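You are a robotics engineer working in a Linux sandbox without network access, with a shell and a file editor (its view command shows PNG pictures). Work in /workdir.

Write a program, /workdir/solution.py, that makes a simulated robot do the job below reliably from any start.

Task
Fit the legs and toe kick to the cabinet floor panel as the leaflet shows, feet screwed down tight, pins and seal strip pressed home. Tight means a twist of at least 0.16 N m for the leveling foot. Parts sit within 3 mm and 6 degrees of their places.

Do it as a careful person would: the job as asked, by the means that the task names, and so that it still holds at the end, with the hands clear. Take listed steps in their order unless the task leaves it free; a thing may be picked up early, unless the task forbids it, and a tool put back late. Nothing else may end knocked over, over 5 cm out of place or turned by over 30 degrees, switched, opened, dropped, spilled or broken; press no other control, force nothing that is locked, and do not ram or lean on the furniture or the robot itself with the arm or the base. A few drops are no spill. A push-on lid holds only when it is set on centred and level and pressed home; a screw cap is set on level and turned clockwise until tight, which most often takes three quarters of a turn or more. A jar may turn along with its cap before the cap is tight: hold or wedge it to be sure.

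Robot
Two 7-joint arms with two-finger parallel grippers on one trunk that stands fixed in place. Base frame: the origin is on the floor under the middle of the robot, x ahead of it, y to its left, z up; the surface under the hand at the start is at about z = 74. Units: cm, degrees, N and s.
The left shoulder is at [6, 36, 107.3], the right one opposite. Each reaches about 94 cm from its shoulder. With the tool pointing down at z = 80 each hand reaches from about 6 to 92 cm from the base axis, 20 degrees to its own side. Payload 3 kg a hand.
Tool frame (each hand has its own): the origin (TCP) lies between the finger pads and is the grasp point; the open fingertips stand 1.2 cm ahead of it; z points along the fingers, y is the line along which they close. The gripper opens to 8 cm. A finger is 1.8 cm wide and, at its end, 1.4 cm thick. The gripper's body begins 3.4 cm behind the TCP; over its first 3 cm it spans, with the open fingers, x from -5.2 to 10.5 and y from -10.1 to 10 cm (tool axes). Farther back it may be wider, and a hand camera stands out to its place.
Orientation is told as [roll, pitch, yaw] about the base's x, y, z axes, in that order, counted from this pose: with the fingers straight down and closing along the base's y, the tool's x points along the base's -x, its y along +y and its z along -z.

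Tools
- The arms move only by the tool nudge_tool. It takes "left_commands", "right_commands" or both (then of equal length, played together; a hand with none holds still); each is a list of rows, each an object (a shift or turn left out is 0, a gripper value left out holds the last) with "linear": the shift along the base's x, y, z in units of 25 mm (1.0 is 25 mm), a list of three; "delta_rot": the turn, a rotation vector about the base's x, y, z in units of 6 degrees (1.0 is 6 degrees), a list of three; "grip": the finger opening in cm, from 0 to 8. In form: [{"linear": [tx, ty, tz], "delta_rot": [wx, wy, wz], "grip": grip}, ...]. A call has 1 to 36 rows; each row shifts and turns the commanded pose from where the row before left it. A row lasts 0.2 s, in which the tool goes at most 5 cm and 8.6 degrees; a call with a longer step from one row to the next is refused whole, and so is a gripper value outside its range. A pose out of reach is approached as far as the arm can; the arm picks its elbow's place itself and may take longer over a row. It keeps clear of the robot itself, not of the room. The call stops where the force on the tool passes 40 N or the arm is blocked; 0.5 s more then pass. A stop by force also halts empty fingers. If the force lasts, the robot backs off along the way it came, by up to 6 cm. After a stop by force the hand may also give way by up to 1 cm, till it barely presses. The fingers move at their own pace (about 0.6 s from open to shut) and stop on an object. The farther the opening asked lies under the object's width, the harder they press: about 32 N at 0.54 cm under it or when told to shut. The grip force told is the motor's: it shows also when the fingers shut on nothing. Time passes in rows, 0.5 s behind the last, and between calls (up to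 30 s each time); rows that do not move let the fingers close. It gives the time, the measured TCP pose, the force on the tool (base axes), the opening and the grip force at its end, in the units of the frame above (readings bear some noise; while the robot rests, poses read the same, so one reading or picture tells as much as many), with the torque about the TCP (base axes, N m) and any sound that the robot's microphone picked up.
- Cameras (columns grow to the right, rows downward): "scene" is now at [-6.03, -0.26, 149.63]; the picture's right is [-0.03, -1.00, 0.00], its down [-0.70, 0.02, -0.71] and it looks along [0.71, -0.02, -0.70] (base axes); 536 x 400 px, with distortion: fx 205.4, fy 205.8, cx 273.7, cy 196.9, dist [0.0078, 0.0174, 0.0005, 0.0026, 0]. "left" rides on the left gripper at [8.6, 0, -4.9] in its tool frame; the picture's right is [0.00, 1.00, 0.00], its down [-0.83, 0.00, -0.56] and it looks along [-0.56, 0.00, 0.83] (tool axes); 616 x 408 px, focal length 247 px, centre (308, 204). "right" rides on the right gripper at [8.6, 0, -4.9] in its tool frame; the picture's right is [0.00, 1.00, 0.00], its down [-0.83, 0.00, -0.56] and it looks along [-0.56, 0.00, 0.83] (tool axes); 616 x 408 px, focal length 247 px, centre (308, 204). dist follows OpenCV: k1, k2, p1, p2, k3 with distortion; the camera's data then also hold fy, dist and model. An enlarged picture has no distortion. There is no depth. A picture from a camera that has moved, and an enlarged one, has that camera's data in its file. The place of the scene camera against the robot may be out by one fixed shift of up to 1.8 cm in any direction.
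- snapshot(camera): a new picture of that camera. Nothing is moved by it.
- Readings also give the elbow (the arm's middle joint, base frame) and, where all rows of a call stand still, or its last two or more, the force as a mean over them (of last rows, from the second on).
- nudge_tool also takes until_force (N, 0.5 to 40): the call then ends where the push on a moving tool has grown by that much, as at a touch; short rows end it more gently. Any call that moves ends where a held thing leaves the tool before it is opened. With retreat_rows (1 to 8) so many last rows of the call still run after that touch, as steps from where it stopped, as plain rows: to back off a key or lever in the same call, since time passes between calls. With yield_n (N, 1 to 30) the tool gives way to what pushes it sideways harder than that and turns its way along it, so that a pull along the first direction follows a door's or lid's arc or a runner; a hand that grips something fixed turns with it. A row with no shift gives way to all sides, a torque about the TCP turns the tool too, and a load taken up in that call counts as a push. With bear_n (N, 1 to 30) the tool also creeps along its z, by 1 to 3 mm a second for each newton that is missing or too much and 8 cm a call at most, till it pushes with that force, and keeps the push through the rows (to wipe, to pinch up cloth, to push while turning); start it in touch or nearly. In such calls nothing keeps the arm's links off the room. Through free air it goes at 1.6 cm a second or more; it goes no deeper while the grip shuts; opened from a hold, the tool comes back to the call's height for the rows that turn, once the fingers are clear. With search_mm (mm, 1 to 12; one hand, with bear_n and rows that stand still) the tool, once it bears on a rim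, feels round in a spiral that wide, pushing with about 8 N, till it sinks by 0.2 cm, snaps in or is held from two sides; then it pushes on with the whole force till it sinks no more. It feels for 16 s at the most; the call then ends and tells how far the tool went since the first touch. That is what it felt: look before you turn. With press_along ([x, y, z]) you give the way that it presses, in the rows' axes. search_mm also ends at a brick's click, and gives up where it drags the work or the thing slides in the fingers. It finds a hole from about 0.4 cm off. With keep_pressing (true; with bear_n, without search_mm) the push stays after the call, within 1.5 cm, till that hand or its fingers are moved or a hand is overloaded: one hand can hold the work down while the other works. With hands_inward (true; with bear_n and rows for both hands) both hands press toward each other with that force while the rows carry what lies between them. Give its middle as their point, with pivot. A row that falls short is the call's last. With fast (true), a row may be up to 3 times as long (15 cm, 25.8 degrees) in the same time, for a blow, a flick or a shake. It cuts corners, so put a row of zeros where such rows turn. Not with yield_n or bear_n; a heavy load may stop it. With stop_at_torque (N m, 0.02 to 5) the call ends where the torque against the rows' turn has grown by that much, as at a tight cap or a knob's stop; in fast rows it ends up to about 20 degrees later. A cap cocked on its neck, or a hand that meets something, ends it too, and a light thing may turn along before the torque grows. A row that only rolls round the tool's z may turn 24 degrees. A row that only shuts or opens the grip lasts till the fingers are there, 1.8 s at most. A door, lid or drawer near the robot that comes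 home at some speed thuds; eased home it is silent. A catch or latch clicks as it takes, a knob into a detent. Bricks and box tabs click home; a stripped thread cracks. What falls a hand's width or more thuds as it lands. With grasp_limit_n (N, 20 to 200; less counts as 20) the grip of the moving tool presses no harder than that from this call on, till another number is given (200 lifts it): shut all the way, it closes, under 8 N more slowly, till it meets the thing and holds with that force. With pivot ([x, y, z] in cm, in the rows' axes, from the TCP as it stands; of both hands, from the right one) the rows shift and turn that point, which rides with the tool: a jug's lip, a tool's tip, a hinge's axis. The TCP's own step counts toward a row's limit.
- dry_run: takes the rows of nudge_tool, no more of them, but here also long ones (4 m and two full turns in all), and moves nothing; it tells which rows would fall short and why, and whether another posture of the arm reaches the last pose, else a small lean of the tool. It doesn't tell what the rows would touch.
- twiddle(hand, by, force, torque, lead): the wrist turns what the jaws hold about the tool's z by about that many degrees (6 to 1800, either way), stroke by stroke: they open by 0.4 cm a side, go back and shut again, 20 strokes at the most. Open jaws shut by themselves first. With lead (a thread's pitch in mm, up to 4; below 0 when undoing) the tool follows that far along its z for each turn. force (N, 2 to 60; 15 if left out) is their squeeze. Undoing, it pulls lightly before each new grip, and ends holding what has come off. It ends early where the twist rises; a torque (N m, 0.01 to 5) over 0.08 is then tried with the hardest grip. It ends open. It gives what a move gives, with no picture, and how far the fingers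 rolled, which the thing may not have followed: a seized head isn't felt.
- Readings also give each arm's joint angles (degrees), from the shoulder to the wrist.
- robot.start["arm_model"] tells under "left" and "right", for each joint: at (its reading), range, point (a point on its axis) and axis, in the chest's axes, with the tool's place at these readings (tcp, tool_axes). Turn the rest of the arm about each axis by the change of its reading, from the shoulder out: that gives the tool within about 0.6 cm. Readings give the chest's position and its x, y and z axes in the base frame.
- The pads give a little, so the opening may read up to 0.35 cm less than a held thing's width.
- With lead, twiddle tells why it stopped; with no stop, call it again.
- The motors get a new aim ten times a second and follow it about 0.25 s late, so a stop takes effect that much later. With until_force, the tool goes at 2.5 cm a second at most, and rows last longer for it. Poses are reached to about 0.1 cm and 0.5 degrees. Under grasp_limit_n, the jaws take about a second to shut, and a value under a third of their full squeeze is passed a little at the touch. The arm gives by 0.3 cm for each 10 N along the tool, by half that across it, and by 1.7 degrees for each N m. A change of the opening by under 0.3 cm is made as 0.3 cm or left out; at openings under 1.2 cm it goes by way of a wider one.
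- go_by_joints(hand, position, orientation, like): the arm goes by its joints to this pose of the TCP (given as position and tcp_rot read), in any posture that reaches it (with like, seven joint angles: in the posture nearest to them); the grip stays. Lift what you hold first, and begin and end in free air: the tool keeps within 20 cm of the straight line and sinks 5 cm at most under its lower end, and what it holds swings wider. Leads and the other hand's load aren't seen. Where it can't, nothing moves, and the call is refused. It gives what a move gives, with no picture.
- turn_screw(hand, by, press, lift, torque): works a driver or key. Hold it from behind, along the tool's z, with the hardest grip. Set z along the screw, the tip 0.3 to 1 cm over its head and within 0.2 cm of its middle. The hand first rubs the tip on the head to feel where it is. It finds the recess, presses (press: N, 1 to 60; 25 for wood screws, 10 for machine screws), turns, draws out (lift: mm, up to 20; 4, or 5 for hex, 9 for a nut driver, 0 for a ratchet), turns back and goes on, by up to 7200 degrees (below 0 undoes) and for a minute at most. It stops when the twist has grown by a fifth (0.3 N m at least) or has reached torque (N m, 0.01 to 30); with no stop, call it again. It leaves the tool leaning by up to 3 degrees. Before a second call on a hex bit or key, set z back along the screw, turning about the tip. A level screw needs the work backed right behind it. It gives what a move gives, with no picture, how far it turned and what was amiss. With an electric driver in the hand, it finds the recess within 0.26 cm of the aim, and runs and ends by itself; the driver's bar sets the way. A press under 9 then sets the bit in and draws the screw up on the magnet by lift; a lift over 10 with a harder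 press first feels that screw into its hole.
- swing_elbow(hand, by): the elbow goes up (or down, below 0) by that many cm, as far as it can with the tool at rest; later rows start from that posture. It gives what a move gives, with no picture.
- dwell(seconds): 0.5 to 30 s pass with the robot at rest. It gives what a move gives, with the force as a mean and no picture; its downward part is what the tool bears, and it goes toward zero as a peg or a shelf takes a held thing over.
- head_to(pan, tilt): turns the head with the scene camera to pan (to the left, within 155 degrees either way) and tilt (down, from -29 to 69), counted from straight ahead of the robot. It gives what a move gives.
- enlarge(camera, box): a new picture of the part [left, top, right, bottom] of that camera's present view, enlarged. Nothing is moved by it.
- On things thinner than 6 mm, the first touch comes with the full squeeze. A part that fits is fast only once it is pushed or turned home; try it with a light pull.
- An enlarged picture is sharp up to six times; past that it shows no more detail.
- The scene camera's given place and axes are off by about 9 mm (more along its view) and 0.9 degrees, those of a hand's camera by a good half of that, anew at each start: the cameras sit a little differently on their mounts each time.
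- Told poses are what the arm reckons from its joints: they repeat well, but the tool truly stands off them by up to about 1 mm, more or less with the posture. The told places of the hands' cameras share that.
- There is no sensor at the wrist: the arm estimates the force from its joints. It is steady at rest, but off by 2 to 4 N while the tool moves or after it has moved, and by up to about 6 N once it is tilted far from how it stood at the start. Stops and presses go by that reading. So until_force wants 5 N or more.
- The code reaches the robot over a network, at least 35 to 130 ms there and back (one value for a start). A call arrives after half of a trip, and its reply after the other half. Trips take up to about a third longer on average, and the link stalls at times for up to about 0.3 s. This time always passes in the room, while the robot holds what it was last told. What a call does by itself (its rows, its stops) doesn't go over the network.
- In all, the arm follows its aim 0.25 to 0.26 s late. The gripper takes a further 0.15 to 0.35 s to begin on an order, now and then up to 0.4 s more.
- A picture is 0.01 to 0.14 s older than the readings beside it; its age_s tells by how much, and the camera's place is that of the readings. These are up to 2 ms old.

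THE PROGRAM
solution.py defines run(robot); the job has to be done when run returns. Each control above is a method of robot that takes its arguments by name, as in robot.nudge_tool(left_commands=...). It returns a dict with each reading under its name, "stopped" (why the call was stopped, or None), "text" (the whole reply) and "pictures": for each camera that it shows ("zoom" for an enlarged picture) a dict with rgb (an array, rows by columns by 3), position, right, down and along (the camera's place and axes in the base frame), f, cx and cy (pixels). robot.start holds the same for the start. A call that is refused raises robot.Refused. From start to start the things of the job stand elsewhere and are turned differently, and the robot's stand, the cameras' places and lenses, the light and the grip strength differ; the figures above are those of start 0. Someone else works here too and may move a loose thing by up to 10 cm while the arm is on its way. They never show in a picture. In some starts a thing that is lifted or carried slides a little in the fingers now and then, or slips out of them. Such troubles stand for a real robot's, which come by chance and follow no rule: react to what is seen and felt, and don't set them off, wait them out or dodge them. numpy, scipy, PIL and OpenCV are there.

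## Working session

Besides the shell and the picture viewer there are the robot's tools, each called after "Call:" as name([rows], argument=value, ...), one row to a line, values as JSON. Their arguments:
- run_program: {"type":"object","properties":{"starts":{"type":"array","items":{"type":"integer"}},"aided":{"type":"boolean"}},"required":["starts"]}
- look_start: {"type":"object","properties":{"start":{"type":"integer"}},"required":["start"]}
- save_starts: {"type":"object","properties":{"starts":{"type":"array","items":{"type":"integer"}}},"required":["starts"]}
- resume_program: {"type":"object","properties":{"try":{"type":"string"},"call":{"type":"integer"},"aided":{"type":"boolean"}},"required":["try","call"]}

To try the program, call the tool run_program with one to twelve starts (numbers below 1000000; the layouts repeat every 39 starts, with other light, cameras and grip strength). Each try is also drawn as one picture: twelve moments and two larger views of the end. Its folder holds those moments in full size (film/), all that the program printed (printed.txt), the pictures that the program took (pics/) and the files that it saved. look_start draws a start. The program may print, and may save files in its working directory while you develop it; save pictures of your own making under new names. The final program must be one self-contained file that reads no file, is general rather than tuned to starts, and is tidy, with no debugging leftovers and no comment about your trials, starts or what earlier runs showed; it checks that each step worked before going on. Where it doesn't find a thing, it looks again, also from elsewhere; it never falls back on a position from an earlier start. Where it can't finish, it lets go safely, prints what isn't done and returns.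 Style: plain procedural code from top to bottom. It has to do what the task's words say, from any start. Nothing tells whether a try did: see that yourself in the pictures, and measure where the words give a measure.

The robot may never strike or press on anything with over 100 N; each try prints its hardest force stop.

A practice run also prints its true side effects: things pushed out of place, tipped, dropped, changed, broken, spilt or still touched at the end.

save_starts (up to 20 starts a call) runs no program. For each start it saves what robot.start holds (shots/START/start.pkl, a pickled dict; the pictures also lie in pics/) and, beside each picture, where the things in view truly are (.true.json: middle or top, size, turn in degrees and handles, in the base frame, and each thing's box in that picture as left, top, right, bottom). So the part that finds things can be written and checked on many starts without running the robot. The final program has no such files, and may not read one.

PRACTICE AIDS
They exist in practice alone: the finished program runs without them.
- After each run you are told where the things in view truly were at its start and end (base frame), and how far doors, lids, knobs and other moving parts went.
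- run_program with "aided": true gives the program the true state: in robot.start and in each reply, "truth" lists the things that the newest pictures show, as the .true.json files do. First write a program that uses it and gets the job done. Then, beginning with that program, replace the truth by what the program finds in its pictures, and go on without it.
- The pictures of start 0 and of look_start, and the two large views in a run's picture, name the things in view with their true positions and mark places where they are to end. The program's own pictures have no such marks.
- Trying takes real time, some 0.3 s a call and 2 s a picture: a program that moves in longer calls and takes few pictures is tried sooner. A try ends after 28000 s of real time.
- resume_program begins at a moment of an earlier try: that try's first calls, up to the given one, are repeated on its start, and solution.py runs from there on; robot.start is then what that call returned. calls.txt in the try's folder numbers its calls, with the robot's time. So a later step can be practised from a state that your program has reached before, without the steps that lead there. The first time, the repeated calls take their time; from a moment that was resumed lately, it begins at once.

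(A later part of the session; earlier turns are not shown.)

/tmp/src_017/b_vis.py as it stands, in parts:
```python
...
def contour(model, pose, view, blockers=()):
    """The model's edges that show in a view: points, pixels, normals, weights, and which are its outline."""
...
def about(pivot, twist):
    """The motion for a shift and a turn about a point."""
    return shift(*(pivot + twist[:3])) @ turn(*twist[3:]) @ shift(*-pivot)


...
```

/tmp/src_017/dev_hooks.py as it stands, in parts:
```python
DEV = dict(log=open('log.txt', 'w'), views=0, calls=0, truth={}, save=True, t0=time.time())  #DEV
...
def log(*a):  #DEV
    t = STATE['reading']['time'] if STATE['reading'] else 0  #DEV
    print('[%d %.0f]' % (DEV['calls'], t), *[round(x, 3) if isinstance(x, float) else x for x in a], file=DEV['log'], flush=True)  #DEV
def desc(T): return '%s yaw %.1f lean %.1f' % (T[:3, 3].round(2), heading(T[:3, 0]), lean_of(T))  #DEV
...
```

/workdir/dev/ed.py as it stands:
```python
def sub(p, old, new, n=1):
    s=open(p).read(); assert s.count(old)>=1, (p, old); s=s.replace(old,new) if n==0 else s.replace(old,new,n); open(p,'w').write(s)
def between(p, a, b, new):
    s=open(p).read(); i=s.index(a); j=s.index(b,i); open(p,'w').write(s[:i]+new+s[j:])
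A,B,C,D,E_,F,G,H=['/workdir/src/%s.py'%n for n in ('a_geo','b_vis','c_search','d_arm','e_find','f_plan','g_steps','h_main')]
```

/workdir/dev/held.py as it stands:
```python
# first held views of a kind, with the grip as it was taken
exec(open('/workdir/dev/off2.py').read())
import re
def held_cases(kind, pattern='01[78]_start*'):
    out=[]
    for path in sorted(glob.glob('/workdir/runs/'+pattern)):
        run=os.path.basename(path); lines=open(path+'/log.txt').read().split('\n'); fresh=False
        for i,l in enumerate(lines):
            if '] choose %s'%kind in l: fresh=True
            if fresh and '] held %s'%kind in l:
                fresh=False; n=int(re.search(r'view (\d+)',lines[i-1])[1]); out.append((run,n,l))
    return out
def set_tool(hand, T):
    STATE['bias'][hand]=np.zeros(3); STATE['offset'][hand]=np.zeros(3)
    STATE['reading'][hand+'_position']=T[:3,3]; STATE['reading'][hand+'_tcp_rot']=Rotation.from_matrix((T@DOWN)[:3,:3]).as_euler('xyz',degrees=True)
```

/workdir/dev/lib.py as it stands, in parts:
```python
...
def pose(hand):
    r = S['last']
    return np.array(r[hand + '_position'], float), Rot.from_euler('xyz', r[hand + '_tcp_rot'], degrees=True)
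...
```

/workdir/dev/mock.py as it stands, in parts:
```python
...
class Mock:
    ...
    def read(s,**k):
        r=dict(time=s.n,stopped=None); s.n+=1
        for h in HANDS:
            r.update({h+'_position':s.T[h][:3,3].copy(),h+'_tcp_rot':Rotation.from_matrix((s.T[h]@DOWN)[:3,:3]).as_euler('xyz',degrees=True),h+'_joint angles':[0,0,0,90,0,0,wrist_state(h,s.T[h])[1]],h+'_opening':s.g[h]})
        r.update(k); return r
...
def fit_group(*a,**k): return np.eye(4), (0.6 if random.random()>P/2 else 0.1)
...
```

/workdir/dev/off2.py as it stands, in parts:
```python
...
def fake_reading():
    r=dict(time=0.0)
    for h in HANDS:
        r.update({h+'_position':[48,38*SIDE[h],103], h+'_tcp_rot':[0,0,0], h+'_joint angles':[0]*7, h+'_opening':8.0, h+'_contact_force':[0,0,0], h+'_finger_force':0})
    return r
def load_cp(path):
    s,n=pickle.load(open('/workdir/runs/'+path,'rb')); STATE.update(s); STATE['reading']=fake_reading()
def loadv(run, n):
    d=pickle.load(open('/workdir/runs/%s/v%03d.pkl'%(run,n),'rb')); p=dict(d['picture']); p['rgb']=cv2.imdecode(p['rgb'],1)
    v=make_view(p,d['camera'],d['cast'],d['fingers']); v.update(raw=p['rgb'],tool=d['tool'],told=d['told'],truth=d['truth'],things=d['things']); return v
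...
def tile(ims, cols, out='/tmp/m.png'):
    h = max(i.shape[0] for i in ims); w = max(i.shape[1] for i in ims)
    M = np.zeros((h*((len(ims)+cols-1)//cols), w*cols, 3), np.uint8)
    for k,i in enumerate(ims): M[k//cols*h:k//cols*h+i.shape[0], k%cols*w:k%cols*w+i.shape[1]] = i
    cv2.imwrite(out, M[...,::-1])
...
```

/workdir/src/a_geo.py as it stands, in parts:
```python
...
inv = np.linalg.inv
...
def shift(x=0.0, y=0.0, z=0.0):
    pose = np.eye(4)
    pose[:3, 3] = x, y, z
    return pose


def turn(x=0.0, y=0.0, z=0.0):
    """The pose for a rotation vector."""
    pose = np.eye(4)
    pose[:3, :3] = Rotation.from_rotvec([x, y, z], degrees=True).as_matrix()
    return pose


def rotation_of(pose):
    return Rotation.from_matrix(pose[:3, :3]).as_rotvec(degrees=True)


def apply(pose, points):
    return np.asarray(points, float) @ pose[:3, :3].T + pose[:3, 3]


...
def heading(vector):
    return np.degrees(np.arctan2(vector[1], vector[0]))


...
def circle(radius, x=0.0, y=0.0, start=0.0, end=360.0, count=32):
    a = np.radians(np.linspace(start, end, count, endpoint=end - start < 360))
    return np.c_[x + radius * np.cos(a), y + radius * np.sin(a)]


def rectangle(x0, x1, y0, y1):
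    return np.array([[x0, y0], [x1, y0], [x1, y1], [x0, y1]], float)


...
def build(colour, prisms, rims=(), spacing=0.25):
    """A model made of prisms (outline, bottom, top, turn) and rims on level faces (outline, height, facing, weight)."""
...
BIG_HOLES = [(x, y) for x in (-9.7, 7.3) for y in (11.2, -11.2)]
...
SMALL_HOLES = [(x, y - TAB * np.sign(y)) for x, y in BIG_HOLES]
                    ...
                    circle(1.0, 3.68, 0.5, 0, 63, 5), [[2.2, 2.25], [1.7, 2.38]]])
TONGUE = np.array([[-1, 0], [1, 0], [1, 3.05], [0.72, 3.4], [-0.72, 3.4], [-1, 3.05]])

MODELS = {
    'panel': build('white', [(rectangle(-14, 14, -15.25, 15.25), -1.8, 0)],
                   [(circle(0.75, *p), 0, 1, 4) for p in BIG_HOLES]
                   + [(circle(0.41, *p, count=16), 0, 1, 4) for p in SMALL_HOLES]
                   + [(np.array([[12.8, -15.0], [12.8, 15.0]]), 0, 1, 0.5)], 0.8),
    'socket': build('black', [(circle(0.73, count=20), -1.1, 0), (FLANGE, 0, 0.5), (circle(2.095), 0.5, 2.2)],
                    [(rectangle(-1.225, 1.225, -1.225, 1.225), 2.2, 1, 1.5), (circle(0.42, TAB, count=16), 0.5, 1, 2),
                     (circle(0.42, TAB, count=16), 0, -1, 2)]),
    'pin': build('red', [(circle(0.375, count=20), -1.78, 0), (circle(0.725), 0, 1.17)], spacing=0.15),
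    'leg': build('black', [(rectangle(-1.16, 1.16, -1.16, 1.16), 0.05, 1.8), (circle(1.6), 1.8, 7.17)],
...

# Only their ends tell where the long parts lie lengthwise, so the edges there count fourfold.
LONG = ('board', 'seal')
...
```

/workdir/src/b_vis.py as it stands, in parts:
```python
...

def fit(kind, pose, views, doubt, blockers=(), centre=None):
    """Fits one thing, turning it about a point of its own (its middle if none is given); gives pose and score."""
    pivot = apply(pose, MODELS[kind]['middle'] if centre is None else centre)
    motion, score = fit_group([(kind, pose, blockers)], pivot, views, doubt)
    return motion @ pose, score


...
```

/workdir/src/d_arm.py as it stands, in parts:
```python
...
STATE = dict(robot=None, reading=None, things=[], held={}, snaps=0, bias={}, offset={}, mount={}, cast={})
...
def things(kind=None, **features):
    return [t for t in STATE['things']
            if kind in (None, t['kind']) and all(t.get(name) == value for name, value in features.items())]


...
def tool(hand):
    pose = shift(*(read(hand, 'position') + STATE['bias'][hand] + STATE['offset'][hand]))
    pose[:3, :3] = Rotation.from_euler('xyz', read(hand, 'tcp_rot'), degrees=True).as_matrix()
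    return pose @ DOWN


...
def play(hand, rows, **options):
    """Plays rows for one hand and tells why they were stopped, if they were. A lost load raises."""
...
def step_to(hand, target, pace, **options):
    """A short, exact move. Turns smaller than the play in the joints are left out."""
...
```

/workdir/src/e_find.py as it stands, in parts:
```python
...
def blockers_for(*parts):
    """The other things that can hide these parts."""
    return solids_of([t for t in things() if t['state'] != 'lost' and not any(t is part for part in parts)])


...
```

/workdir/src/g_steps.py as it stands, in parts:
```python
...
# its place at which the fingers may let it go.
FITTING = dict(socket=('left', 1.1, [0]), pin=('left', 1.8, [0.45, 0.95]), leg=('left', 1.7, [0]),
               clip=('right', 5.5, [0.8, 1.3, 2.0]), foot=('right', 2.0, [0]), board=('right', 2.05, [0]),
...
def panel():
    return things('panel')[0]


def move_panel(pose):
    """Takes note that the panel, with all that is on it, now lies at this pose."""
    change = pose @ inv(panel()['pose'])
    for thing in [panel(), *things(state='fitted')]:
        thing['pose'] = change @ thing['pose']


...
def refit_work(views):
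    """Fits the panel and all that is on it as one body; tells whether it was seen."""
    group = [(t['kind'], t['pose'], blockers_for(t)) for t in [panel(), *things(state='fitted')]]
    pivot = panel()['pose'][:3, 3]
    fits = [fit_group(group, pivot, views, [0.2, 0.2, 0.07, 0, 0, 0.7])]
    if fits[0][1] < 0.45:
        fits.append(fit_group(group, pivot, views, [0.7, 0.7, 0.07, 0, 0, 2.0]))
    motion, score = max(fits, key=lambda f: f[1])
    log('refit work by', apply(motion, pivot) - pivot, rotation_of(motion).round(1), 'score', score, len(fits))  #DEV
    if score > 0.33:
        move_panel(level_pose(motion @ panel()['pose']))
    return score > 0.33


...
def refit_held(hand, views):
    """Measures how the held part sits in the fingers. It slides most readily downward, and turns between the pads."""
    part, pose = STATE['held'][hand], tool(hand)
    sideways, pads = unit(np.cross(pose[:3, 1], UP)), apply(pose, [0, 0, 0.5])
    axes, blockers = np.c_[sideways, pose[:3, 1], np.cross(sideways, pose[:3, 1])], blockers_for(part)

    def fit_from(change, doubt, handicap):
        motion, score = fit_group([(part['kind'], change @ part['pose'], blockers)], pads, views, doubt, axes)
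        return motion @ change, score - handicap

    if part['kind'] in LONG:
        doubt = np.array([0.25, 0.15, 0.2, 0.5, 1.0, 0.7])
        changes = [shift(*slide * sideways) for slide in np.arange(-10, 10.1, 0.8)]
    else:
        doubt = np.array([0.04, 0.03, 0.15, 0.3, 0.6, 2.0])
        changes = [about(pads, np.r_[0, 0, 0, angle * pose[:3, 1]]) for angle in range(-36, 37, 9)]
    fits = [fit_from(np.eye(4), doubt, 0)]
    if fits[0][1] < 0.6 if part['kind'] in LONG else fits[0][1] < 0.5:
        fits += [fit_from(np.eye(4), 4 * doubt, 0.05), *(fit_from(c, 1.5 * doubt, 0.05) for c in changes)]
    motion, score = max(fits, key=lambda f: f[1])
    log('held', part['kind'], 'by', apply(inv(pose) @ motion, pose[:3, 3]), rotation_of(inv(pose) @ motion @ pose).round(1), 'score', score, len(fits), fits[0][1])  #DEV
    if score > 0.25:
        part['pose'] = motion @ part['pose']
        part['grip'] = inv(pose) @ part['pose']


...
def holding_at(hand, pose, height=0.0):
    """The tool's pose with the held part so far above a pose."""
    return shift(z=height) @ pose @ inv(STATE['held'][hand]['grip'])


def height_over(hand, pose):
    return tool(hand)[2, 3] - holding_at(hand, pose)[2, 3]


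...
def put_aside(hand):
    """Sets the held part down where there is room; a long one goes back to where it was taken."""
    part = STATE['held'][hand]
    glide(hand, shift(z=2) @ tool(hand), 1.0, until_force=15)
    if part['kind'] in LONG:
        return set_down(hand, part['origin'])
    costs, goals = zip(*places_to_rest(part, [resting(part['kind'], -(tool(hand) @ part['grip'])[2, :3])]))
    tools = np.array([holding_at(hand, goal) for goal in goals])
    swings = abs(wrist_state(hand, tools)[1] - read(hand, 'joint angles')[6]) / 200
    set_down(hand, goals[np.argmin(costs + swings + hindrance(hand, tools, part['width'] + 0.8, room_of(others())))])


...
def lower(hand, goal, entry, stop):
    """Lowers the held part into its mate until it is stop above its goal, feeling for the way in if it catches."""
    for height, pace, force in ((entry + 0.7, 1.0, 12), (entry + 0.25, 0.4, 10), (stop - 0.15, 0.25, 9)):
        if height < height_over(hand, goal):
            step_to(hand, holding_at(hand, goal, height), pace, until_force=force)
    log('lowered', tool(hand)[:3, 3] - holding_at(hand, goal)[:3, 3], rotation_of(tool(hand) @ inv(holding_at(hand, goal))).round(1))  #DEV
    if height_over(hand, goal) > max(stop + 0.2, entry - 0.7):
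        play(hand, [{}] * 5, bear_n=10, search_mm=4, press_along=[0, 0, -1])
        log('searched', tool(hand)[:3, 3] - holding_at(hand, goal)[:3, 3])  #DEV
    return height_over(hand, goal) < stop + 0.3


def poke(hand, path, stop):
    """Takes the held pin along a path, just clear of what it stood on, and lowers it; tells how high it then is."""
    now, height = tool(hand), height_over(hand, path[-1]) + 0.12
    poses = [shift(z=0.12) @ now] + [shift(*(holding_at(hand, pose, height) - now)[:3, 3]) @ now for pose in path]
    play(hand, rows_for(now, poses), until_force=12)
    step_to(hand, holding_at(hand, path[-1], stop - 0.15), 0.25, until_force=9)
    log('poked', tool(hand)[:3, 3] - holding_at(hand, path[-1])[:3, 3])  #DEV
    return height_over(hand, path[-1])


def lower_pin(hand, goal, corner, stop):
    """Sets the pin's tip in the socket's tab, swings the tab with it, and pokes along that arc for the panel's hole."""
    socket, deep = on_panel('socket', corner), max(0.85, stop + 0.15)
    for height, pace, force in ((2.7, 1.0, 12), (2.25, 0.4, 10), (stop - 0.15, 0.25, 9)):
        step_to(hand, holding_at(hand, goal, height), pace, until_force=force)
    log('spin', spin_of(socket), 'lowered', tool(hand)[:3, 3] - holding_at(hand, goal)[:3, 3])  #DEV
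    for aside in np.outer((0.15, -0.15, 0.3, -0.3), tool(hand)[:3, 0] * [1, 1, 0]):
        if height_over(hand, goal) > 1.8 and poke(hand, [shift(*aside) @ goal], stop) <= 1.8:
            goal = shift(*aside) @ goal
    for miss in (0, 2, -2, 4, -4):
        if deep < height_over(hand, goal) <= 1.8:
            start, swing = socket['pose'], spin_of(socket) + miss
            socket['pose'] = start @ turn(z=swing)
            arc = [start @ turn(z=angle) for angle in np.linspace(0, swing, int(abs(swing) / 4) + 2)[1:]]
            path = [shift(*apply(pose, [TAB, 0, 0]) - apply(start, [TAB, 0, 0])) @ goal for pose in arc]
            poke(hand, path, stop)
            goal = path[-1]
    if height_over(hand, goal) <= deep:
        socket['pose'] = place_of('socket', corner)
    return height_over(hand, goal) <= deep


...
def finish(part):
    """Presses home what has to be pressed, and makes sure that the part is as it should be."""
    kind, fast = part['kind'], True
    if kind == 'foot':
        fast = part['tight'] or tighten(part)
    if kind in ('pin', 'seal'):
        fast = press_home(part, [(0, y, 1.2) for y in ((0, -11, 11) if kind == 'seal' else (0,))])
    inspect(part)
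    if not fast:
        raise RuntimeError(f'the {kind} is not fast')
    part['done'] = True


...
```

View /tmp/m.png

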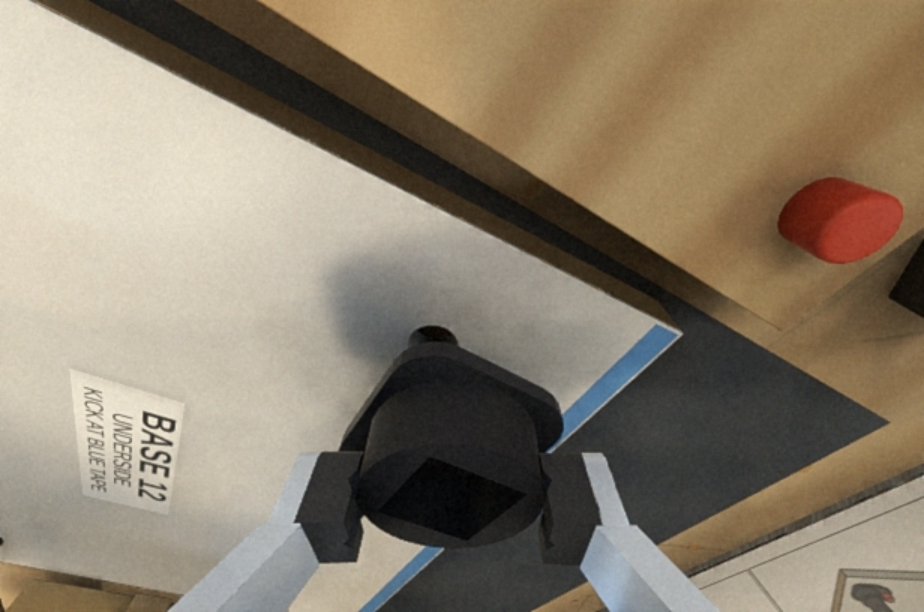

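```bash
cd /workdir && cat > /tmp/t2.py <<'EOF'
exec(open('/workdir/dev/off2.py').read())
load_cp('018_start1/cp_socket2_0.pkl')
v=loadv('018_start1',34)
STATE['things']=[dict(t,barred=[],missed=[]) for t in v['things']]
ims=[]
for P in (shift(62.24,0.22,75.78)@turn(z=1.8), shift(62.4,-0.51,75.62)@turn(z=1.8)):
    move_panel(P)
    group = [(t['kind'], t['pose'], blockers_for(t)) for t in [panel(), *things(state='fitted')]]
    m,s=fit_group(group,P[:3,3],[v],[0.1,0.1,0.07,0,0,0.3]); print(desc(m@P),s)
    im=cv2.resize(v['raw'],None,fx=1.5,fy=1.5)
    for k,T,b in group:
        _,uv,n,w,rim=contour(MODELS[k],m@T,v,b)
        for q,r in zip(uv,rim): cv2.circle(im,tuple(np.rint((q+0.5)*1.5).astype(int)),2,(0,255,0) if r else (0,200,255),-1)
    ims.append(im)
tile(ims,1)
EOF
python3 /tmp/t2.py
```

```text
[62.21  0.16 75.79] yaw 1.8 lean 0.0 0.5030899695062052
[62.41 -0.52 75.61] yaw 1.8 lean 0.0 0.5479843949720493
```

View /tmp/m.png

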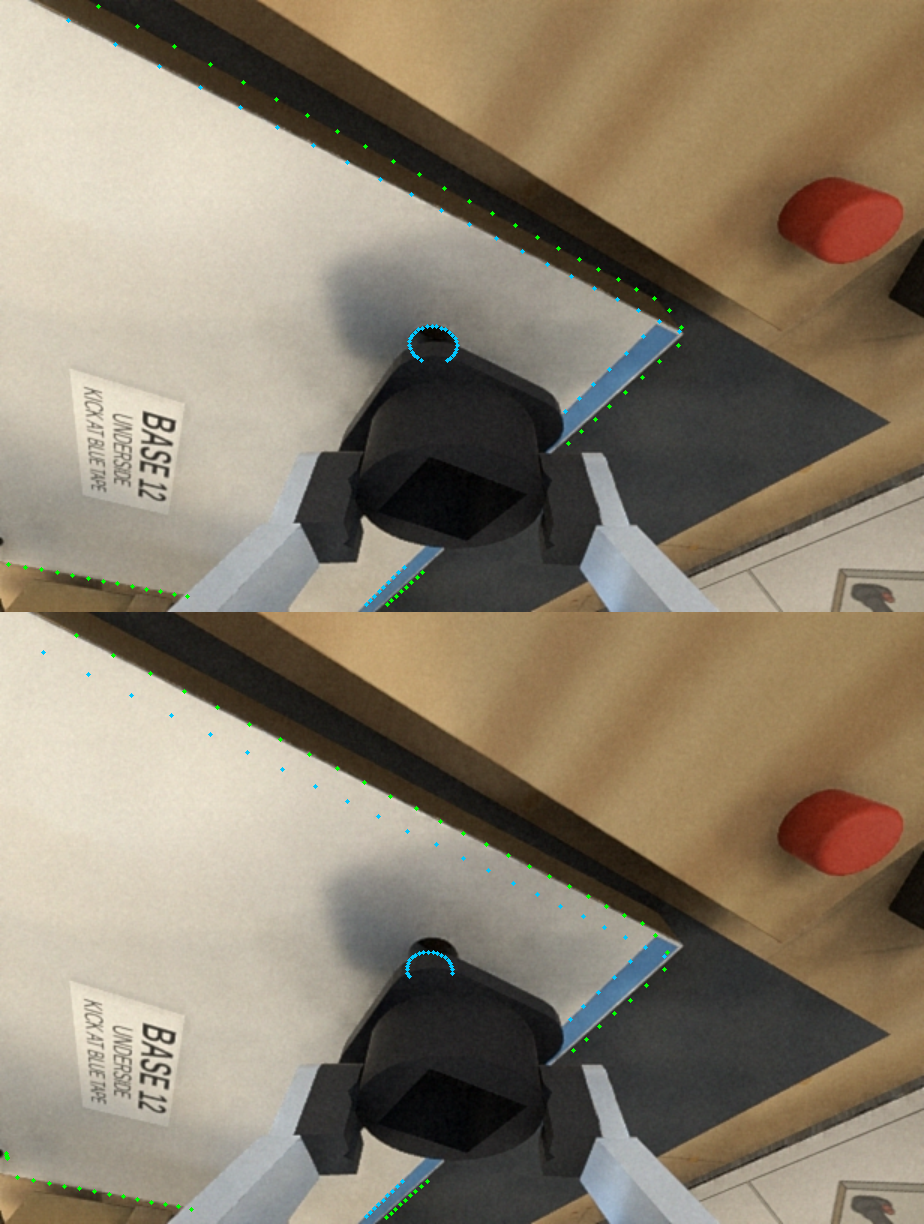

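```bash
cd /workdir && cat > /tmp/e2.py <<'EOF'
exec(open('/workdir/dev/ed.py').read())
sub(A,"""    'panel': build('white', [(rectangle(-14, 14, -15.25, 15.25), -1.8, 0)],
                   [(circle(0.75, *p), 0, 1, 4) for p in BIG_HOLES]
                   + [(circle(0.41, *p, count=16), 0, 1, 4) for p in SMALL_HOLES]
                   + [(np.array([[12.8, -15.0], [12.8, 15.0]]), 0, 1, 0.5)], 0.8),
""","""    'panel': build('white', [(PANEL, -1.8, 0)], spacing=0.8),
""")
sub(A,"""TONGUE = ""","""PANEL = rectangle(-14, 14, -15.25, 15.25)
TONGUE = """)
sub(A,"""# Only their ends tell""","""# The panel's sides are not white, so its top face alone counts, with the holes and the tape on it.
MODELS['panel']['edges'] = build('white', [(PANEL, -0.01, 0)], [(circle(0.75, *p), 0, 1, 4) for p in BIG_HOLES]
                                 + [(circle(0.41, *p, count=16), 0, 1, 4) for p in SMALL_HOLES]
                                 + [(np.array([[12.8, -15.0], [12.8, 15.0]]), 0, 1, 0.5)], 0.8)['edges']

# Only their ends tell""")
sub(A,"""build('red', [(circle(0.375, count=20), -1.78, 0), (circle(0.725), 0, 1.17)], spacing=0.15),""",
"""build('red', [(circle(0.22, count=16), -1.78, -1.58), (circle(0.396, count=20), -1.58, 0.06),
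                         (circle(0.76), 0.06, 1.17)], spacing=0.15),""")
EOF
cp src/a_geo.py /tmp/a_old.py; python3 /tmp/e2.py
cat > /tmp/t2.py <<'EOF'
exec(open('/workdir/dev/off2.py').read())
new=MODELS['panel']
old=build('white', [(rectangle(-14, 14, -15.25, 15.25), -1.8, 0)],
                   [(circle(0.75, *p), 0, 1, 4) for p in BIG_HOLES]
                   + [(circle(0.41, *p, count=16), 0, 1, 4) for p in SMALL_HOLES]
                   + [(np.array([[12.8, -15.0], [12.8, 15.0]]), 0, 1, 0.5)], 0.8)
load_cp('018_start1/cp_socket2_0.pkl')
for n in (33,34,35):
    v=loadv('018_start1',n)
    STATE['things']=[dict(t,barred=[],missed=[]) for t in v['things']]
    group = [(t['kind'], t['pose'], blockers_for(t)) for t in [panel(), *things(state='fitted')]]
    pivot = panel()['pose'][:3, 3]
    print(n, desc(panel()['pose']), [(t['centre'],t['yaw']) for t in v['truth'] if 'panel' in t['name']])
    for d in ([0.2, 0.2, 0.07, 0, 0, 0.7],[0.7, 0.7, 0.07, 0, 0, 2.0]):
        t=time.time(); m,s=fit_group(group,pivot,[v],d); print('   ',desc(m@panel()['pose']),round(s,3),round(time.time()-t,2))
# all line-up views
for run in ('018_start2','018_start10','018_start16'):
    lines=open('/workdir/runs/%s/log.txt'%run).read().split('\n'); res=[]
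    for i,l in enumerate(lines):
        m=re.search(r'view (\d+)',l)
        if m: n=int(m[1])
        if 'refit work' in l:
            v=loadv(run,n); STATE['things']=[dict(t,barred=[],missed=[]) for t in v['things']]
            tr=[t for t in v['truth'] if 'panel' in t['name']]
            row=[]
            for mod in (old,new):
                MODELS['panel']=mod
                group = [(t['kind'], t['pose'], blockers_for(t)) for t in [panel(), *things(state='fitted')]]
                for d in ([0.2, 0.2, 0.07, 0, 0, 0.7],[0.7, 0.7, 0.07, 0, 0, 2.0]):
                    m,s=fit_group(group,panel()['pose'][:3,3],[v],d); P=m@panel()['pose']; row.append([*P[:3,3],heading(P[:3,0]),s])
            res.append(row)
            r=np.array(row)
            if abs(r[2,:2]-r[3,:2]).max()>0.1 or abs(r[0,:2]-r[2,:2]).max()>0.15: print(run,n,r.round(2).tolist(), tr and (tr[0]['centre'],tr[0]['yaw']))
    res=np.array(res); print(run,len(res),'scores',res[:,:,4].mean(0),res[:,:,4].min(0),'z',res[:,:,2].mean(0),res[:,:,2].std(0), 'jitter',np.median(abs(np.diff(res[:,:,:4],axis=0)),0)[[0,2]])
EOF
python3 /tmp/t2.py
```

```text
33 [62.79  0.15 75.81] yaw 0.3 lean 0.0 [([62.5, 0.1, 74.9], -90.0)]
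    [62.9   0.12 75.73] yaw 0.4 lean 0.0 0.732 0.06
    [62.9   0.12 75.73] yaw 0.4 lean 0.0 0.732 0.06
34 [62.89  0.13 75.74] yaw 0.4 lean 0.0 [([61.9, 0.2, 74.9], -88.0)]
    [63.28  0.17 75.75] yaw 1.8 lean 0.0 0.582 0.06
    [63.28  0.17 75.75] yaw 1.8 lean 0.0 0.582 0.06
35 [63.27  0.17 75.76] yaw 1.8 lean 0.0 [([61.9, 0.2, 74.9], -88.0)]
    [63.26  0.15 75.75] yaw 1.8 lean 0.0 0.667 0.06
    [62.2   0.13 75.78] yaw 1.8 lean 0.0 0.703 0.06
018_start2 45 scores [0.562 0.56  0.581 0.581] [0.47  0.47  0.494 0.494] z [75.779 75.779 75.779 75.779] [0.031 0.031 0.03  0.03 ] jitter [[0.042 0.04  0.02  0.134]
 [0.046 0.035 0.02  0.112]]
018_start10 27 [[73.75, -1.02, 75.67, 6.04, 0.81], [73.85, -0.74, 75.85, 6.11, 0.78], [73.75, -1.02, 75.67, 6.04, 0.81], [73.85, -0.74, 75.85, 6.11, 0.78]] ([73.7, -0.7, 74.9], -84.0)
018_start10 36 [[62.64, -0.04, 75.88, 0.05, 0.73], [62.44, -0.11, 75.8, -0.01, 0.68], [62.64, -0.04, 75.88, 0.05, 0.73], [62.44, -0.11, 75.8, -0.01, 0.68]] ([62.3, 0.1, 74.9], -90.0)
018_start10 93 [[62.55, -0.06, 75.73, 0.12, 0.56], [62.66, 0.04, 75.73, -0.3, 0.65], [62.61, -0.08, 75.73, 0.13, 0.62], [62.74, 0.05, 75.73, -0.41, 0.64]] ([62.3, 0.1, 74.9], -90.0)
018_start10 47 scores [0.569 0.571 0.59  0.589] [0.414 0.414 0.445 0.445] z [75.757 75.757 75.757 75.759] [0.069 0.07  0.07  0.068] jitter [[0.05  0.051 0.054 0.154]
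 [0.049 0.051 0.055 0.14 ]]
018_start16 55 scores [0.576 0.576 0.596 0.596] [0.424 0.424 0.424 0.424] z [75.769 75.769 75.768 75.768] [0.052 0.052 0.052 0.052] jitter [[0.032 0.044 0.032 0.112]
 [0.029 0.033 0.033 0.112]]
```

```bash
cd /workdir && cat > /tmp/e3.py <<'EOF'
exec(open('/workdir/dev/ed.py').read())
sub(B,'''def fit(kind, pose, views''','''def refit_group(group, pivot, views, doubt, starts, enough=1.0, axes=np.eye(3)):
    """Like fit_group; if the score is not enough, it also fits from other starts (a change and a doubt)."""
    motion, score = fit_group(group, pivot, views, doubt, axes)
    for change, doubt in starts if score < enough else []:
        moved = [(kind, change @ pose, blockers) for kind, pose, blockers in group]
        further, other = fit_group(moved, apply(change, pivot), views, doubt, axes)
        if other - 0.03 > score:
            motion, score = further @ change, other - 0.03
    return motion, score


def fit(kind, pose, views''')
between(G,"    fits = [fit_group(group, pivot, views, [0.2, 0.2, 0.07, 0, 0, 0.7])]","    if score > 0.33:",
'''    starts = [(shift(x), [0.7, 0.7, 0.07, 0, 0, 2.0]) for x in (0, -1.1, 1.1)]
    motion, score = refit_group(group, pivot, views, [0.2, 0.2, 0.07, 0, 0, 0.7], starts)
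    log('refit work by', apply(motion, pivot) - pivot, rotation_of(motion).round(1), 'score', score)  #DEV
''')
between(G,"    axes, blockers = np.c_[sideways","    if score > 0.25:",
'''    if part['kind'] in LONG:
        doubt, enough = np.array([0.25, 0.15, 0.2, 0.5, 1.0, 0.7]), 0.6
        changes = [shift(*slide * sideways) for slide in np.arange(-10, 10.1, 0.8)]
    else:
        doubt, enough = np.array([0.04, 0.03, 0.15, 0.3, 0.6, 2.0]), 0.52
        changes = [about(pads, np.r_[0, 0, 0, angle * pose[:3, 1]]) for angle in range(-36, 37, 9)]
    motion, score = refit_group([(part['kind'], part['pose'], blockers_for(part))], pads, views, doubt,
                                [(np.eye(4), 4 * doubt), *((change, 1.5 * doubt) for change in changes)], enough,
                                np.c_[sideways, pose[:3, 1], np.cross(sideways, pose[:3, 1])])
    log('held', part['kind'], 'by', apply(inv(pose) @ motion, pose[:3, 3]), rotation_of(inv(pose) @ motion @ pose).round(1), 'score', score)  #DEV
''')
between(G,"    if height_over(hand, goal) > max(stop + 0.2, entry - 0.7):","def poke(",
'''    if height_over(hand, goal) > entry - 0.3:
        play(hand, [{}] * 5, bear_n=10, search_mm=4, press_along=[0, 0, -1])
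        log('searched', tool(hand)[:3, 3] - holding_at(hand, goal)[:3, 3])  #DEV
    if stop + 0.3 < height_over(hand, goal) <= entry - 0.3:
        step_to(hand, shift(z=stop - 0.15 - height_over(hand, goal)) @ tool(hand), 0.25, until_force=15)
        log('poked', tool(hand)[:3, 3] - holding_at(hand, goal)[:3, 3])  #DEV
    return height_over(hand, goal) <= entry - 0.3


''')
sub(G,"leg=('left', 1.7, [0])","leg=('left', 1.6, [0])")
between(G,"    for aside in np.outer((0.15, -0.15, 0.3, -0.3)","    for miss in (0, 2",
'''    for x, y in [*circle(0.18, count=6), *circle(0.34, start=30, end=390, count=6)]:
        if height_over(hand, goal) > 1.5 and poke(hand, [shift(x, y) @ goal], stop) <= 1.5:
            goal = shift(x, y) @ goal
''')
sub(G,"if deep < height_over(hand, goal) <= 1.8:","if deep < height_over(hand, goal) <= 1.5:")
sub(G,'''    """Sets the held part down where there is room; a long one goes back to where it was taken."""''','''    """Sets the held part down where there is room; a long one or a pin goes back to where it was taken."""''')
sub(G,"""    if part['kind'] in LONG:
        return set_down""","""    if part['kind'] in (*LONG, 'pin'):
        return set_down""")
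sub(G,"""    if not fast:
        raise""","""    if not fast:
        part['state'] = 'lost'
        raise""")
EOF
python3 /tmp/e3.py; python3 - <<'EOF'
import numpy as np
def circle(radius, x=0.0, y=0.0, start=0.0, end=360.0, count=32):
    a = np.radians(np.linspace(start, end, count, endpoint=end - start < 360))
    return np.c_[x + radius * np.cos(a), y + radius * np.sin(a)]
print(circle(0.34, start=30, end=390, count=6))
EOF
cat > /tmp/t3.py <<'EOF'
exec(open('/workdir/dev/held.py').read())
import io
# replay pin hover fit + held fit with the new model
for run,n,l in held_cases('pin','018_start*'):
    v=loadv(run,n); STATE['things']=[dict(t,barred=[],missed=[]) for t in v['things']]
    part=things('pin',state='held')[0]; STATE['held']={'left':part}
    STATE['reading']=fake_reading(); set_tool('left',v['tool'])
    DEV['log']=io.StringIO(); refit_held('left',[v])
    print(run,n,DEV['log'].getvalue().strip()[14:], '| was', l.split('by')[1][:60])
EOF
python3 /tmp/t3.py
```

```text
[[ 2.94448637e-01  1.70000000e-01]
 [ 2.08189956e-17  3.40000000e-01]
 [-2.94448637e-01  1.70000000e-01]
 [-2.94448637e-01 -1.70000000e-01]
 [-6.24569868e-17 -3.40000000e-01]
 [ 2.94448637e-01 -1.70000000e-01]]
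018_start1 50  by [ 0.024 -0.012  0.068] [ 0.3 -0.3  0. ] score 0.713 | was  [-0.073 -0.025  0.117] [ 0.1 -2.3 -0.8] score 0.559 1 0.559
018_start1 53  by [-0.017  0.005  0.024] [ 0.2 -0.5  0.4] score 0.65 | was  [-0.196  0.027  0.157] [ 0.6 -3.5  3.3] score 0.545 11 0.49
018_start1 62  by [-0.02   0.036  0.067] [-0.   2.1  0.3] score 0.391 | was  [-0.025  0.034  0.063] [-0.1  0.6  0.2] score 0.441 11 0.44
018_start1 70  by [-0.009  0.009  0.032] [ 0.1  1.4 -0.2] score 0.367 | was  [-0.018  0.005  0.042] [ 0.2  0.2 -0.4] score 0.405 11 0.40
018_start1 78  by [-0.006 -0.014  0.062] [-0.   1.6  0.6] score 0.369 | was  [ 0.002 -0.019  0.063] [-0.1  0.1  1. ] score 0.412 11 0.41
018_start1 86  by [-0.01   0.021  0.008] [-0.1  1.4 -0.6] score 0.379 | was  [-0.011  0.015  0.011] [ 0.1 -0.  -0.6] score 0.426 11 0.42
018_start1 94  by [-0.009 -0.036  0.043] [-0.1  0.9  1.2] score 0.376 | was  [-0.017 -0.045  0.055] [ 0.  -0.1  1.5] score 0.433 11 0.43
018_start10 39  by [-0.006  0.044  0.04 ] [-0.1  0.1  0.1] score 0.797 | was  [-0.092  0.051  0.093] [-0.  -2.  -0.5] score 0.691 1 0.691
018_start10 42  by [-0.016  0.051  0.067] [-0.2 -0.4  0.3] score 0.777 | was  [-0.053  0.065  0.04 ] [0.  1.7 0.2] score 0.636 1 0.636
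018_start10 45  by [-0.008  0.026  0.019] [-0.1 -0.5 -0.4] score 0.767 | was  [-0.096  0.029  0.066] [-0.1 -2.2 -1.6] score 0.642 1 0.642
018_start10 48  by [-0.009  0.025  0.073] [-0.4 -0.6 -0.2] score 0.717 | was  [-0.078  0.029  0.107] [-0.2 -2.6 -1.1] score 0.584 1 0.584
018_start14 39  by [ 0.011 -0.03   0.054] [ 0.1 -0.1 -0.1] score 0.748 | was  [-0.067 -0.018  0.097] [ 0.2 -2.1 -0.1] score 0.64 1 0.64
018_start14 42  by [ 0.013 -0.062  0.036] [ 0.2 -0.5  0. ] score 0.764 | was  [-0.074 -0.096  0.074] [-0.3 -2.2 -2.3] score 0.652 1 0.652
018_start14 45  by [-0.014 -0.024  0.001] [-0.  -0.4  0.1] score 0.766 | was  [-0.068 -0.029  0.026] [-0.2 -1.6 -1. ] score 0.55 1 0.55
018_start14 48  by [-0.01  -0.01   0.092] [ 0.1 -0.5 -0.3] score 0.743 | was  [-0.044 -0.004  0.054] [ 0.2  1.8 -0.5] score 0.648 1 0.648
018_start16 39  by [ 0.012 -0.015  0.071] [-0.  -0.   0.2] score 0.795 | was  [-0.08  -0.014  0.123] [-0.  -1.8 -0.3] score 0.721 1 0.721
018_start16 42  by [-0.04  -0.072  0.073] [ 0.4 -0.2  0.5] score 0.773 | was  [-0.065 -0.087  0.044] [-0.   1.7 -1. ] score 0.642 1 0.642
018_start16 45  by [-0.004 -0.032  0.044] [-0.  -0.   0.4] score 0.75 | was  [-0.091 -0.031  0.093] [ 0.  -2.1  1.1] score 0.66 1 0.66
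018_start16 48  by [-0.039  0.009  0.066] [-0.  -0.1 -0.2] score 0.748 | was  [-0.059  0.017  0.03 ] [ 0.1  1.3 -0.7] score 0.625 1 0.625
018_start17 39  by [-0.021 -0.055  0.027] [ 0.   0.2 -0.2] score 0.735 | was  [-0.065 -0.058  0.056] [ 0.  -1.5  0.8] score 0.65 1 0.65
018_start17 42  by [-0.035 -0.069  0.065] [ 0.  -0.3  0.4] score 0.655 | was  [-0.051 -0.084  0.023] [-0.2  1.6 -0.2] score 0.554 1 0.554
018_start17 45  by [-0.005 -0.088  0.046] [-0.   0.  -0.5] score 0.654 | was  [-0.054 -0.081  0.074] [ 0.1 -1.5  0.4] score 0.583 1 0.583
018_start17 48  by [-0.016 -0.07   0.207] [ 0.  -0.1  0.4] score 0.713 | was  [-0.062 -0.077  0.237] [-0.  -2.  -0.1] score 0.566 1 0.566
018_start18 43  by [-0.001 -0.005  0.195] [ 0.  -0.1  0.1] score 0.72 | was  [-0.03  -0.     0.215] [ 0.  -1.6  0.7] score 0.64 1 0.64
018_start18 46  by [-0.014  0.     0.084] [-0.   0.  -0.1] score 0.741 | was  [-0.059 -0.001  0.117] [-0.1 -2.  -0.2] score 0.559 1 0.559
018_start18 49  by [-0.029 -0.061  0.197] [-0.  -0.2 -0.1] score 0.711 | was  [-0.04  -0.06   0.198] [-0.1 -0.8 -0.1] score 0.612 1 0.612
018_start18 52  by [-0.012  0.024  0.128] [-0.2 -0.1 -0.7] score 0.716 | was  [-0.025  0.018  0.133] [ 0.  -1.7 -0.3] score 0.535 1 0.535
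018_start2 39  by [-0.015 -0.03   0.014] [ 0.1 -0.2 -0.1] score 0.703 | was  [-0.049 -0.029  0.04 ] [ 0.1 -2.   0.7] score 0.586 1 0.586
018_start2 42  by [-0.034 -0.041  0.035] [ 0.  -0.5 -0.2] score 0.662 | was  [-0.048 -0.034 -0.014] [ 0.1  1.6 -0.3] score 0.52 1 0.52
018_start2 45  by [-0.017 -0.017  0.017] [ 0.1  0.  -0.2] score 0.653 | was  [-0.054 -0.025  0.047] [ 0.1 -2.1  0. ] score 0.545 1 0.545
018_start2 48  by [-0.025 -0.013  0.05 ] [-0.1  0.   0.6] score 0.71 | was  [-0.06  -0.015  0.082] [-0.1 -1.4  1. ] score 0.57 1 0.57
018_start4 39  by [ 0.016 -0.056  0.02 ] [ 0.4 -0.4  0.5] score 0.727 | was  [-0.084 -0.071  0.068] [ 0.2 -2.4 -0. ] score 0.644 1 0.644
018_start4 42  by [-0.025 -0.017  0.003] [ 0.2 -0.5 -0.2] score 0.719 | was  [-0.043 -0.023 -0.036] [ 0.   1.7 -0.4] score 0.62 1 0.62
018_start4 45  by [-0.001  0.002  0.051] [ 0.  -0.3 -0.3] score 0.641 | was  [-0.026  0.001  0.011] [-0.   1.2 -0.6] score 0.528 1 0.528
018_start4 48  by [-0.034  0.006 -0.025] [-0.  -0.3 -0.1] score 0.624 | was  [-0.022  0.014 -0.081] [ 0.2  0.4 -0. ] score 0.532 1 0.532
018_start5 39  by [ 0.003 -0.042  0.009] [-0.1 -0.4 -0.2] score 0.665 | was  [-0.049 -0.061  0.046] [-0.2 -2.7  0.9] score 0.606 1 0.606
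018_start5 42  by [-0.019 -0.026  0.076] [ 0.1 -0.3 -0.6] score 0.668 | was  [-0.044 -0.048  0.042] [-0.2  1.7  1.5] score 0.518 1 0.518
018_start5 45  by [ 0.007 -0.017  0.09 ] [ 0.1 -0.3 -0.2] score 0.661 | was  [-0.058 -0.047  0.117] [-0.3 -2.1 -1.4] score 0.566 1 0.566
018_start5 48  by [-0.006 -0.055  0.053] [-0.1 -0.2 -0.4] score 0.736 | was  [-0.063 -0.068  0.087] [-0.  -2.2 -1. ] score 0.609 1 0.609
018_start6 39  by [-0.025 -0.001  0.002] [ 0.  -0.5  0.3] score 0.741 | was  [-0.084  0.01   0.04 ] [ 0.2 -2.4  0.8] score 0.596 1 0.596
018_start6 42  by [-0.027 -0.013  0.021] [-0.1 -0.5  0. ] score 0.627 | was  [-0.05  -0.005 -0.042] [ 0.1  1.8 -0.2] score 0.507 1 0.507
018_start6 45  by [0.006 0.    0.047] [ 0.  -0.2  0. ] score 0.68 | was  [-0.044  0.     0.053] [ 0.  -0.7 -0.2] score 0.525 1 0.525
018_start6 48  by [0.009 0.004 0.087] [-0.1 -0.4  0.2] score 0.726 | was  [-0.035  0.006  0.073] [-0.1  0.9  0. ] score 0.611 1 0.611
```

```bash
cd /workdir && grep -E "found again" runs/01[78]_start*/log.txt | cut -c1-210; grep -E "TROUBLE" runs/018_start*/log.txt | cut -c1-150
```

```text
runs/017_start0/log.txt:[361 1191] found again board [ 72.68 -22.1   74.56] yaw 87.7 lean 0.3 0.656 ('toe kick board', [72.5, -22.5, 78.7], -2.0, 0, [74.6, 82.9])
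runs/017_start1/log.txt:[128 332] found again pin [74.45 20.07 76.61] yaw -1.5 lean 1.1 0.901 ('cabinet leg', [82.1, 21.4, 77.6], -53.0, 0, [74.0, 81.2])
runs/017_start1/log.txt:[263 609] found again leg [90.07 29.95 73.97] yaw 17.9 lean 0.4 0.575 ('cabinet leg', [90.0, 29.9, 77.6], -73.0, 0, [74.0, 81.2])
runs/017_start1/log.txt:[300 727] found again leg [60.13 16.02 76.74] yaw -93.0 lean 88.6 0.719 ('cabinet leg', [56.4, 16.1, 76.7], -92.0, 89, [74.5, 78.9])
runs/017_start11/log.txt:[368 1212] found again board [ 73.2  -21.45  74.57] yaw -94.3 lean 0.2 0.695 ('toe kick board', [73.1, -21.8, 78.7], -4.0, 0, [74.6, 82.9])
runs/017_start14/log.txt:[404 1282] found again board [61.63 -0.83 75.73] yaw 179.9 lean 0.5 0.639 ('toe kick board', [61.2, -0.7, 79.9], -90.0, 0, [75.8, 84.1])
runs/017_start14/log.txt:[420 1354] found again board [61.61 -0.83 75.73] yaw 179.9 lean 0.4 0.582 ('toe kick board', [61.2, -0.7, 79.9], -90.0, 0, [75.8, 84.1])
runs/017_start14/log.txt:[440 1435] found again board [61.58 -0.67 75.74] yaw -0.8 lean 0.5 0.548 ('toe kick board', [61.2, -0.7, 79.9], -90.0, 0, [75.8, 84.1])
runs/017_start14/log.txt:[456 1510] found again board [61.53 -0.85 75.79] yaw -0.3 lean 0.2 0.518 ('toe kick board', [61.2, -0.7, 79.9], -90.0, 0, [75.8, 84.1])
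runs/017_start14/log.txt:[479 1628] found again board [61.49 -0.81 75.8 ] yaw -0.3 lean 0.2 0.537 ('toe kick board', [61.2, -0.7, 79.9], -90.0, 0, [75.8, 84.1])
runs/017_start14/log.txt:[502 1743] found again board [61.48 -0.79 75.77] yaw -0.3 lean 0.2 0.493 ('toe kick board', [61.2, -0.7, 79.9], -90.0, 0, [75.8, 84.1])
runs/017_start6/log.txt:[227 548] found again pin [77.08 34.74 75.15] yaw -0.0 lean 178.5 0.588 ('locking pin', [76.4, 34.2, 76.3], -85.0, 0, [74.8, 77.8])
runs/018_start1/log.txt:[124 307] found again socket [65.1   1.22 76.9 ] yaw -90.6 lean 0.2 0.754 ('leg socket', [65.0, 0.0, 77.5], -91.0, 0, [75.8, 79.1])
runs/018_start1/log.txt:[153 384] found again socket [69.35 -4.78 77.04] yaw 116.7 lean 15.3 0.753 ('leg socket', [68.7, -3.6, 77.3], 117.0, 15, [74.7, 79.8])
runs/018_start1/log.txt:[261 581] found again pin [63.01 -4.14 75.92] yaw -0.0 lean 2.2 0.798 ('cabinet floor panel', [61.7, 0.4, 74.9], -87.0, 0, [74.0, 75.8])
runs/018_start1/log.txt:[295 643] found again pin [52.37 -7.65 76.36] yaw -70.2 lean 2.7 0.719 ('leg socket', [52.6, -10.2, 76.3], 101.0, 0, [74.7, 78.0])
runs/018_start1/log.txt:[329 706] found again pin [52.33 -7.58 76.38] yaw -86.9 lean 1.9 0.736 ('leg socket', [52.6, -10.2, 76.3], 99.0, 0, [74.7, 78.0])
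runs/018_start1/log.txt:[363 767] found again pin [52.29 -7.58 76.38] yaw -88.4 lean 1.4 0.742 ('leg socket', [52.6, -10.2, 76.3], 99.0, 0, [74.7, 78.0])
runs/018_start1/log.txt:[397 828] found again pin [52.29 -7.61 76.43] yaw -89.5 lean 2.7 0.702 ('locking pin', [52.2, -7.7, 77.8], 31.0, 180, [76.3, 79.2])
runs/018_start10/log.txt:[386 1131] found again seal [ 79.77 -26.57  73.94] yaw 90.6 lean 2.2 0.782 ('toe kick clip', [70.5, -11.1, 79.7], -90.0, 0, [78.0, 81.4])
runs/018_start10/log.txt:[396 1186] found again seal [ 86.96 -26.6   74.06] yaw 90.2 lean 1.9 0.793 ('toe kick clip', [70.5, -11.1, 79.7], -90.0, 0, [78.0, 81.4])
runs/018_start16/log.txt:[221 450] found again leg [84.42 19.66 75.52] yaw -128.8 lean 89.6 0.726 ('cabinet leg', [87.1, 17.3, 75.5], 50.0, 90, [73.6, 77.5])
runs/018_start16/log.txt:[238 494] found again leg [61.03  2.53 77.3 ] yaw -134.5 lean 89.7 0.807 ('cabinet leg', [63.5, -0.1, 77.3], 45.0, 90, [75.4, 79.3])
runs/018_start16/log.txt:[255 539] found again leg [60.01  1.08 77.36] yaw -106.0 lean 90.1 0.828 ('cabinet leg', [63.4, 0.1, 77.3], 74.0, 90, [75.4, 79.3])
runs/018_start16/log.txt:[272 586] found again leg [60.99  2.58 77.33] yaw -134.5 lean 89.9 0.81 ('cabinet leg', [63.4, 0.0, 77.3], 45.0, 90, [75.4, 79.3])
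runs/018_start16/log.txt:[289 635] found again leg [62.57  3.45 77.29] yaw -165.5 lean 89.9 0.804 ('cabinet leg', [63.4, -0.1, 77.3], 14.0, 90, [75.4, 79.3])
runs/018_start16/log.txt:[464 1369] found again seal [ 66.76 -28.32  73.99] yaw 90.1 lean 1.4 0.759 ('cabinet leg', [69.9, -11.3, 79.9], -92.0, 0, [76.3, 83.5])
runs/018_start16/log.txt:[525 1547] found again seal [74.35 -0.77 83.22] yaw -179.7 lean 0.3 0.804 ('toe kick board', [74.6, -0.2, 79.9], 90.0, 0, [75.8, 84.1])
runs/018_start18/log.txt:[100 232] found again socket [69.83 11.21 76.76] yaw -95.1 lean 11.8 0.716 ('leg socket', [69.6, 10.0, 77.1], -96.0, 12, [74.7, 79.5])
runs/018_start18/log.txt:[396 1182] found again seal [ 75.84 -28.85  74.05] yaw 89.5 lean 0.6 0.773 ('toe kick clip', [69.7, -10.8, 79.7], -91.0, 0, [78.0, 81.4])
runs/018_start18/log.txt:[410 1233] found again seal [ 75.88 -28.93  74.02] yaw 89.4 lean 0.5 0.78 ('toe kick clip', [69.7, -10.8, 79.7], -91.0, 0, [78.0, 81.4])
runs/018_start5/log.txt:[345 992] found again foot [ 68.31 -42.37  76.61] yaw 2.8 lean 0.1 0.55 ('toe kick board', [73.9, -22.0, 78.7], -5.0, 0, [74.6, 82.9])
runs/018_start1/log.txt:[117 294] TROUBLE the socket did not go into its place
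runs/018_start1/log.txt:[145 364] TROUBLE the socket slipped out of the fingers
runs/018_start1/log.txt:[254 563] TROUBLE the pin did not go into its place
runs/018_start1/log.txt:[288 630] TROUBLE the pin does not sit in its place
runs/018_start1/log.txt:[322 693] TROUBLE the pin does not sit in its place
runs/018_start1/log.txt:[356 754] TROUBLE the pin does not sit in its place
runs/018_start1/log.txt:[390 815] TROUBLE the pin does not sit in its place
runs/018_start1/log.txt:[420 868] TROUBLE the pin is not fast
runs/018_start1/log.txt:[434 892] TROUBLE the pin is not fast
runs/018_start1/log.txt:[445 910] TROUBLE the pin is not fast
runs/018_start1/log.txt:[455 926] TROUBLE the pin is not fast
runs/018_start1/log.txt:[465 942] TROUBLE the pin is not fast
runs/018_start10/log.txt:[379 1120] TROUBLE the seal did not come to lie between the fingers
runs/018_start16/log.txt:[214 438] TROUBLE the leg slipped out of the fingers
runs/018_start16/log.txt:[457 1357] TROUBLE the seal did not come to lie between the fingers
runs/018_start16/log.txt:[519 1532] TROUBLE the seal does not sit in its place
runs/018_start18/log.txt:[93 220] TROUBLE the socket slipped out of the fingers
runs/018_start18/log.txt:[389 1171] TROUBLE the seal slipped out of the fingers
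runs/018_start18/log.txt:[403 1222] TROUBLE the seal slipped out of the fingers
runs/018_start5/log.txt:[338 980] TROUBLE the foot slipped out of the fingers
```

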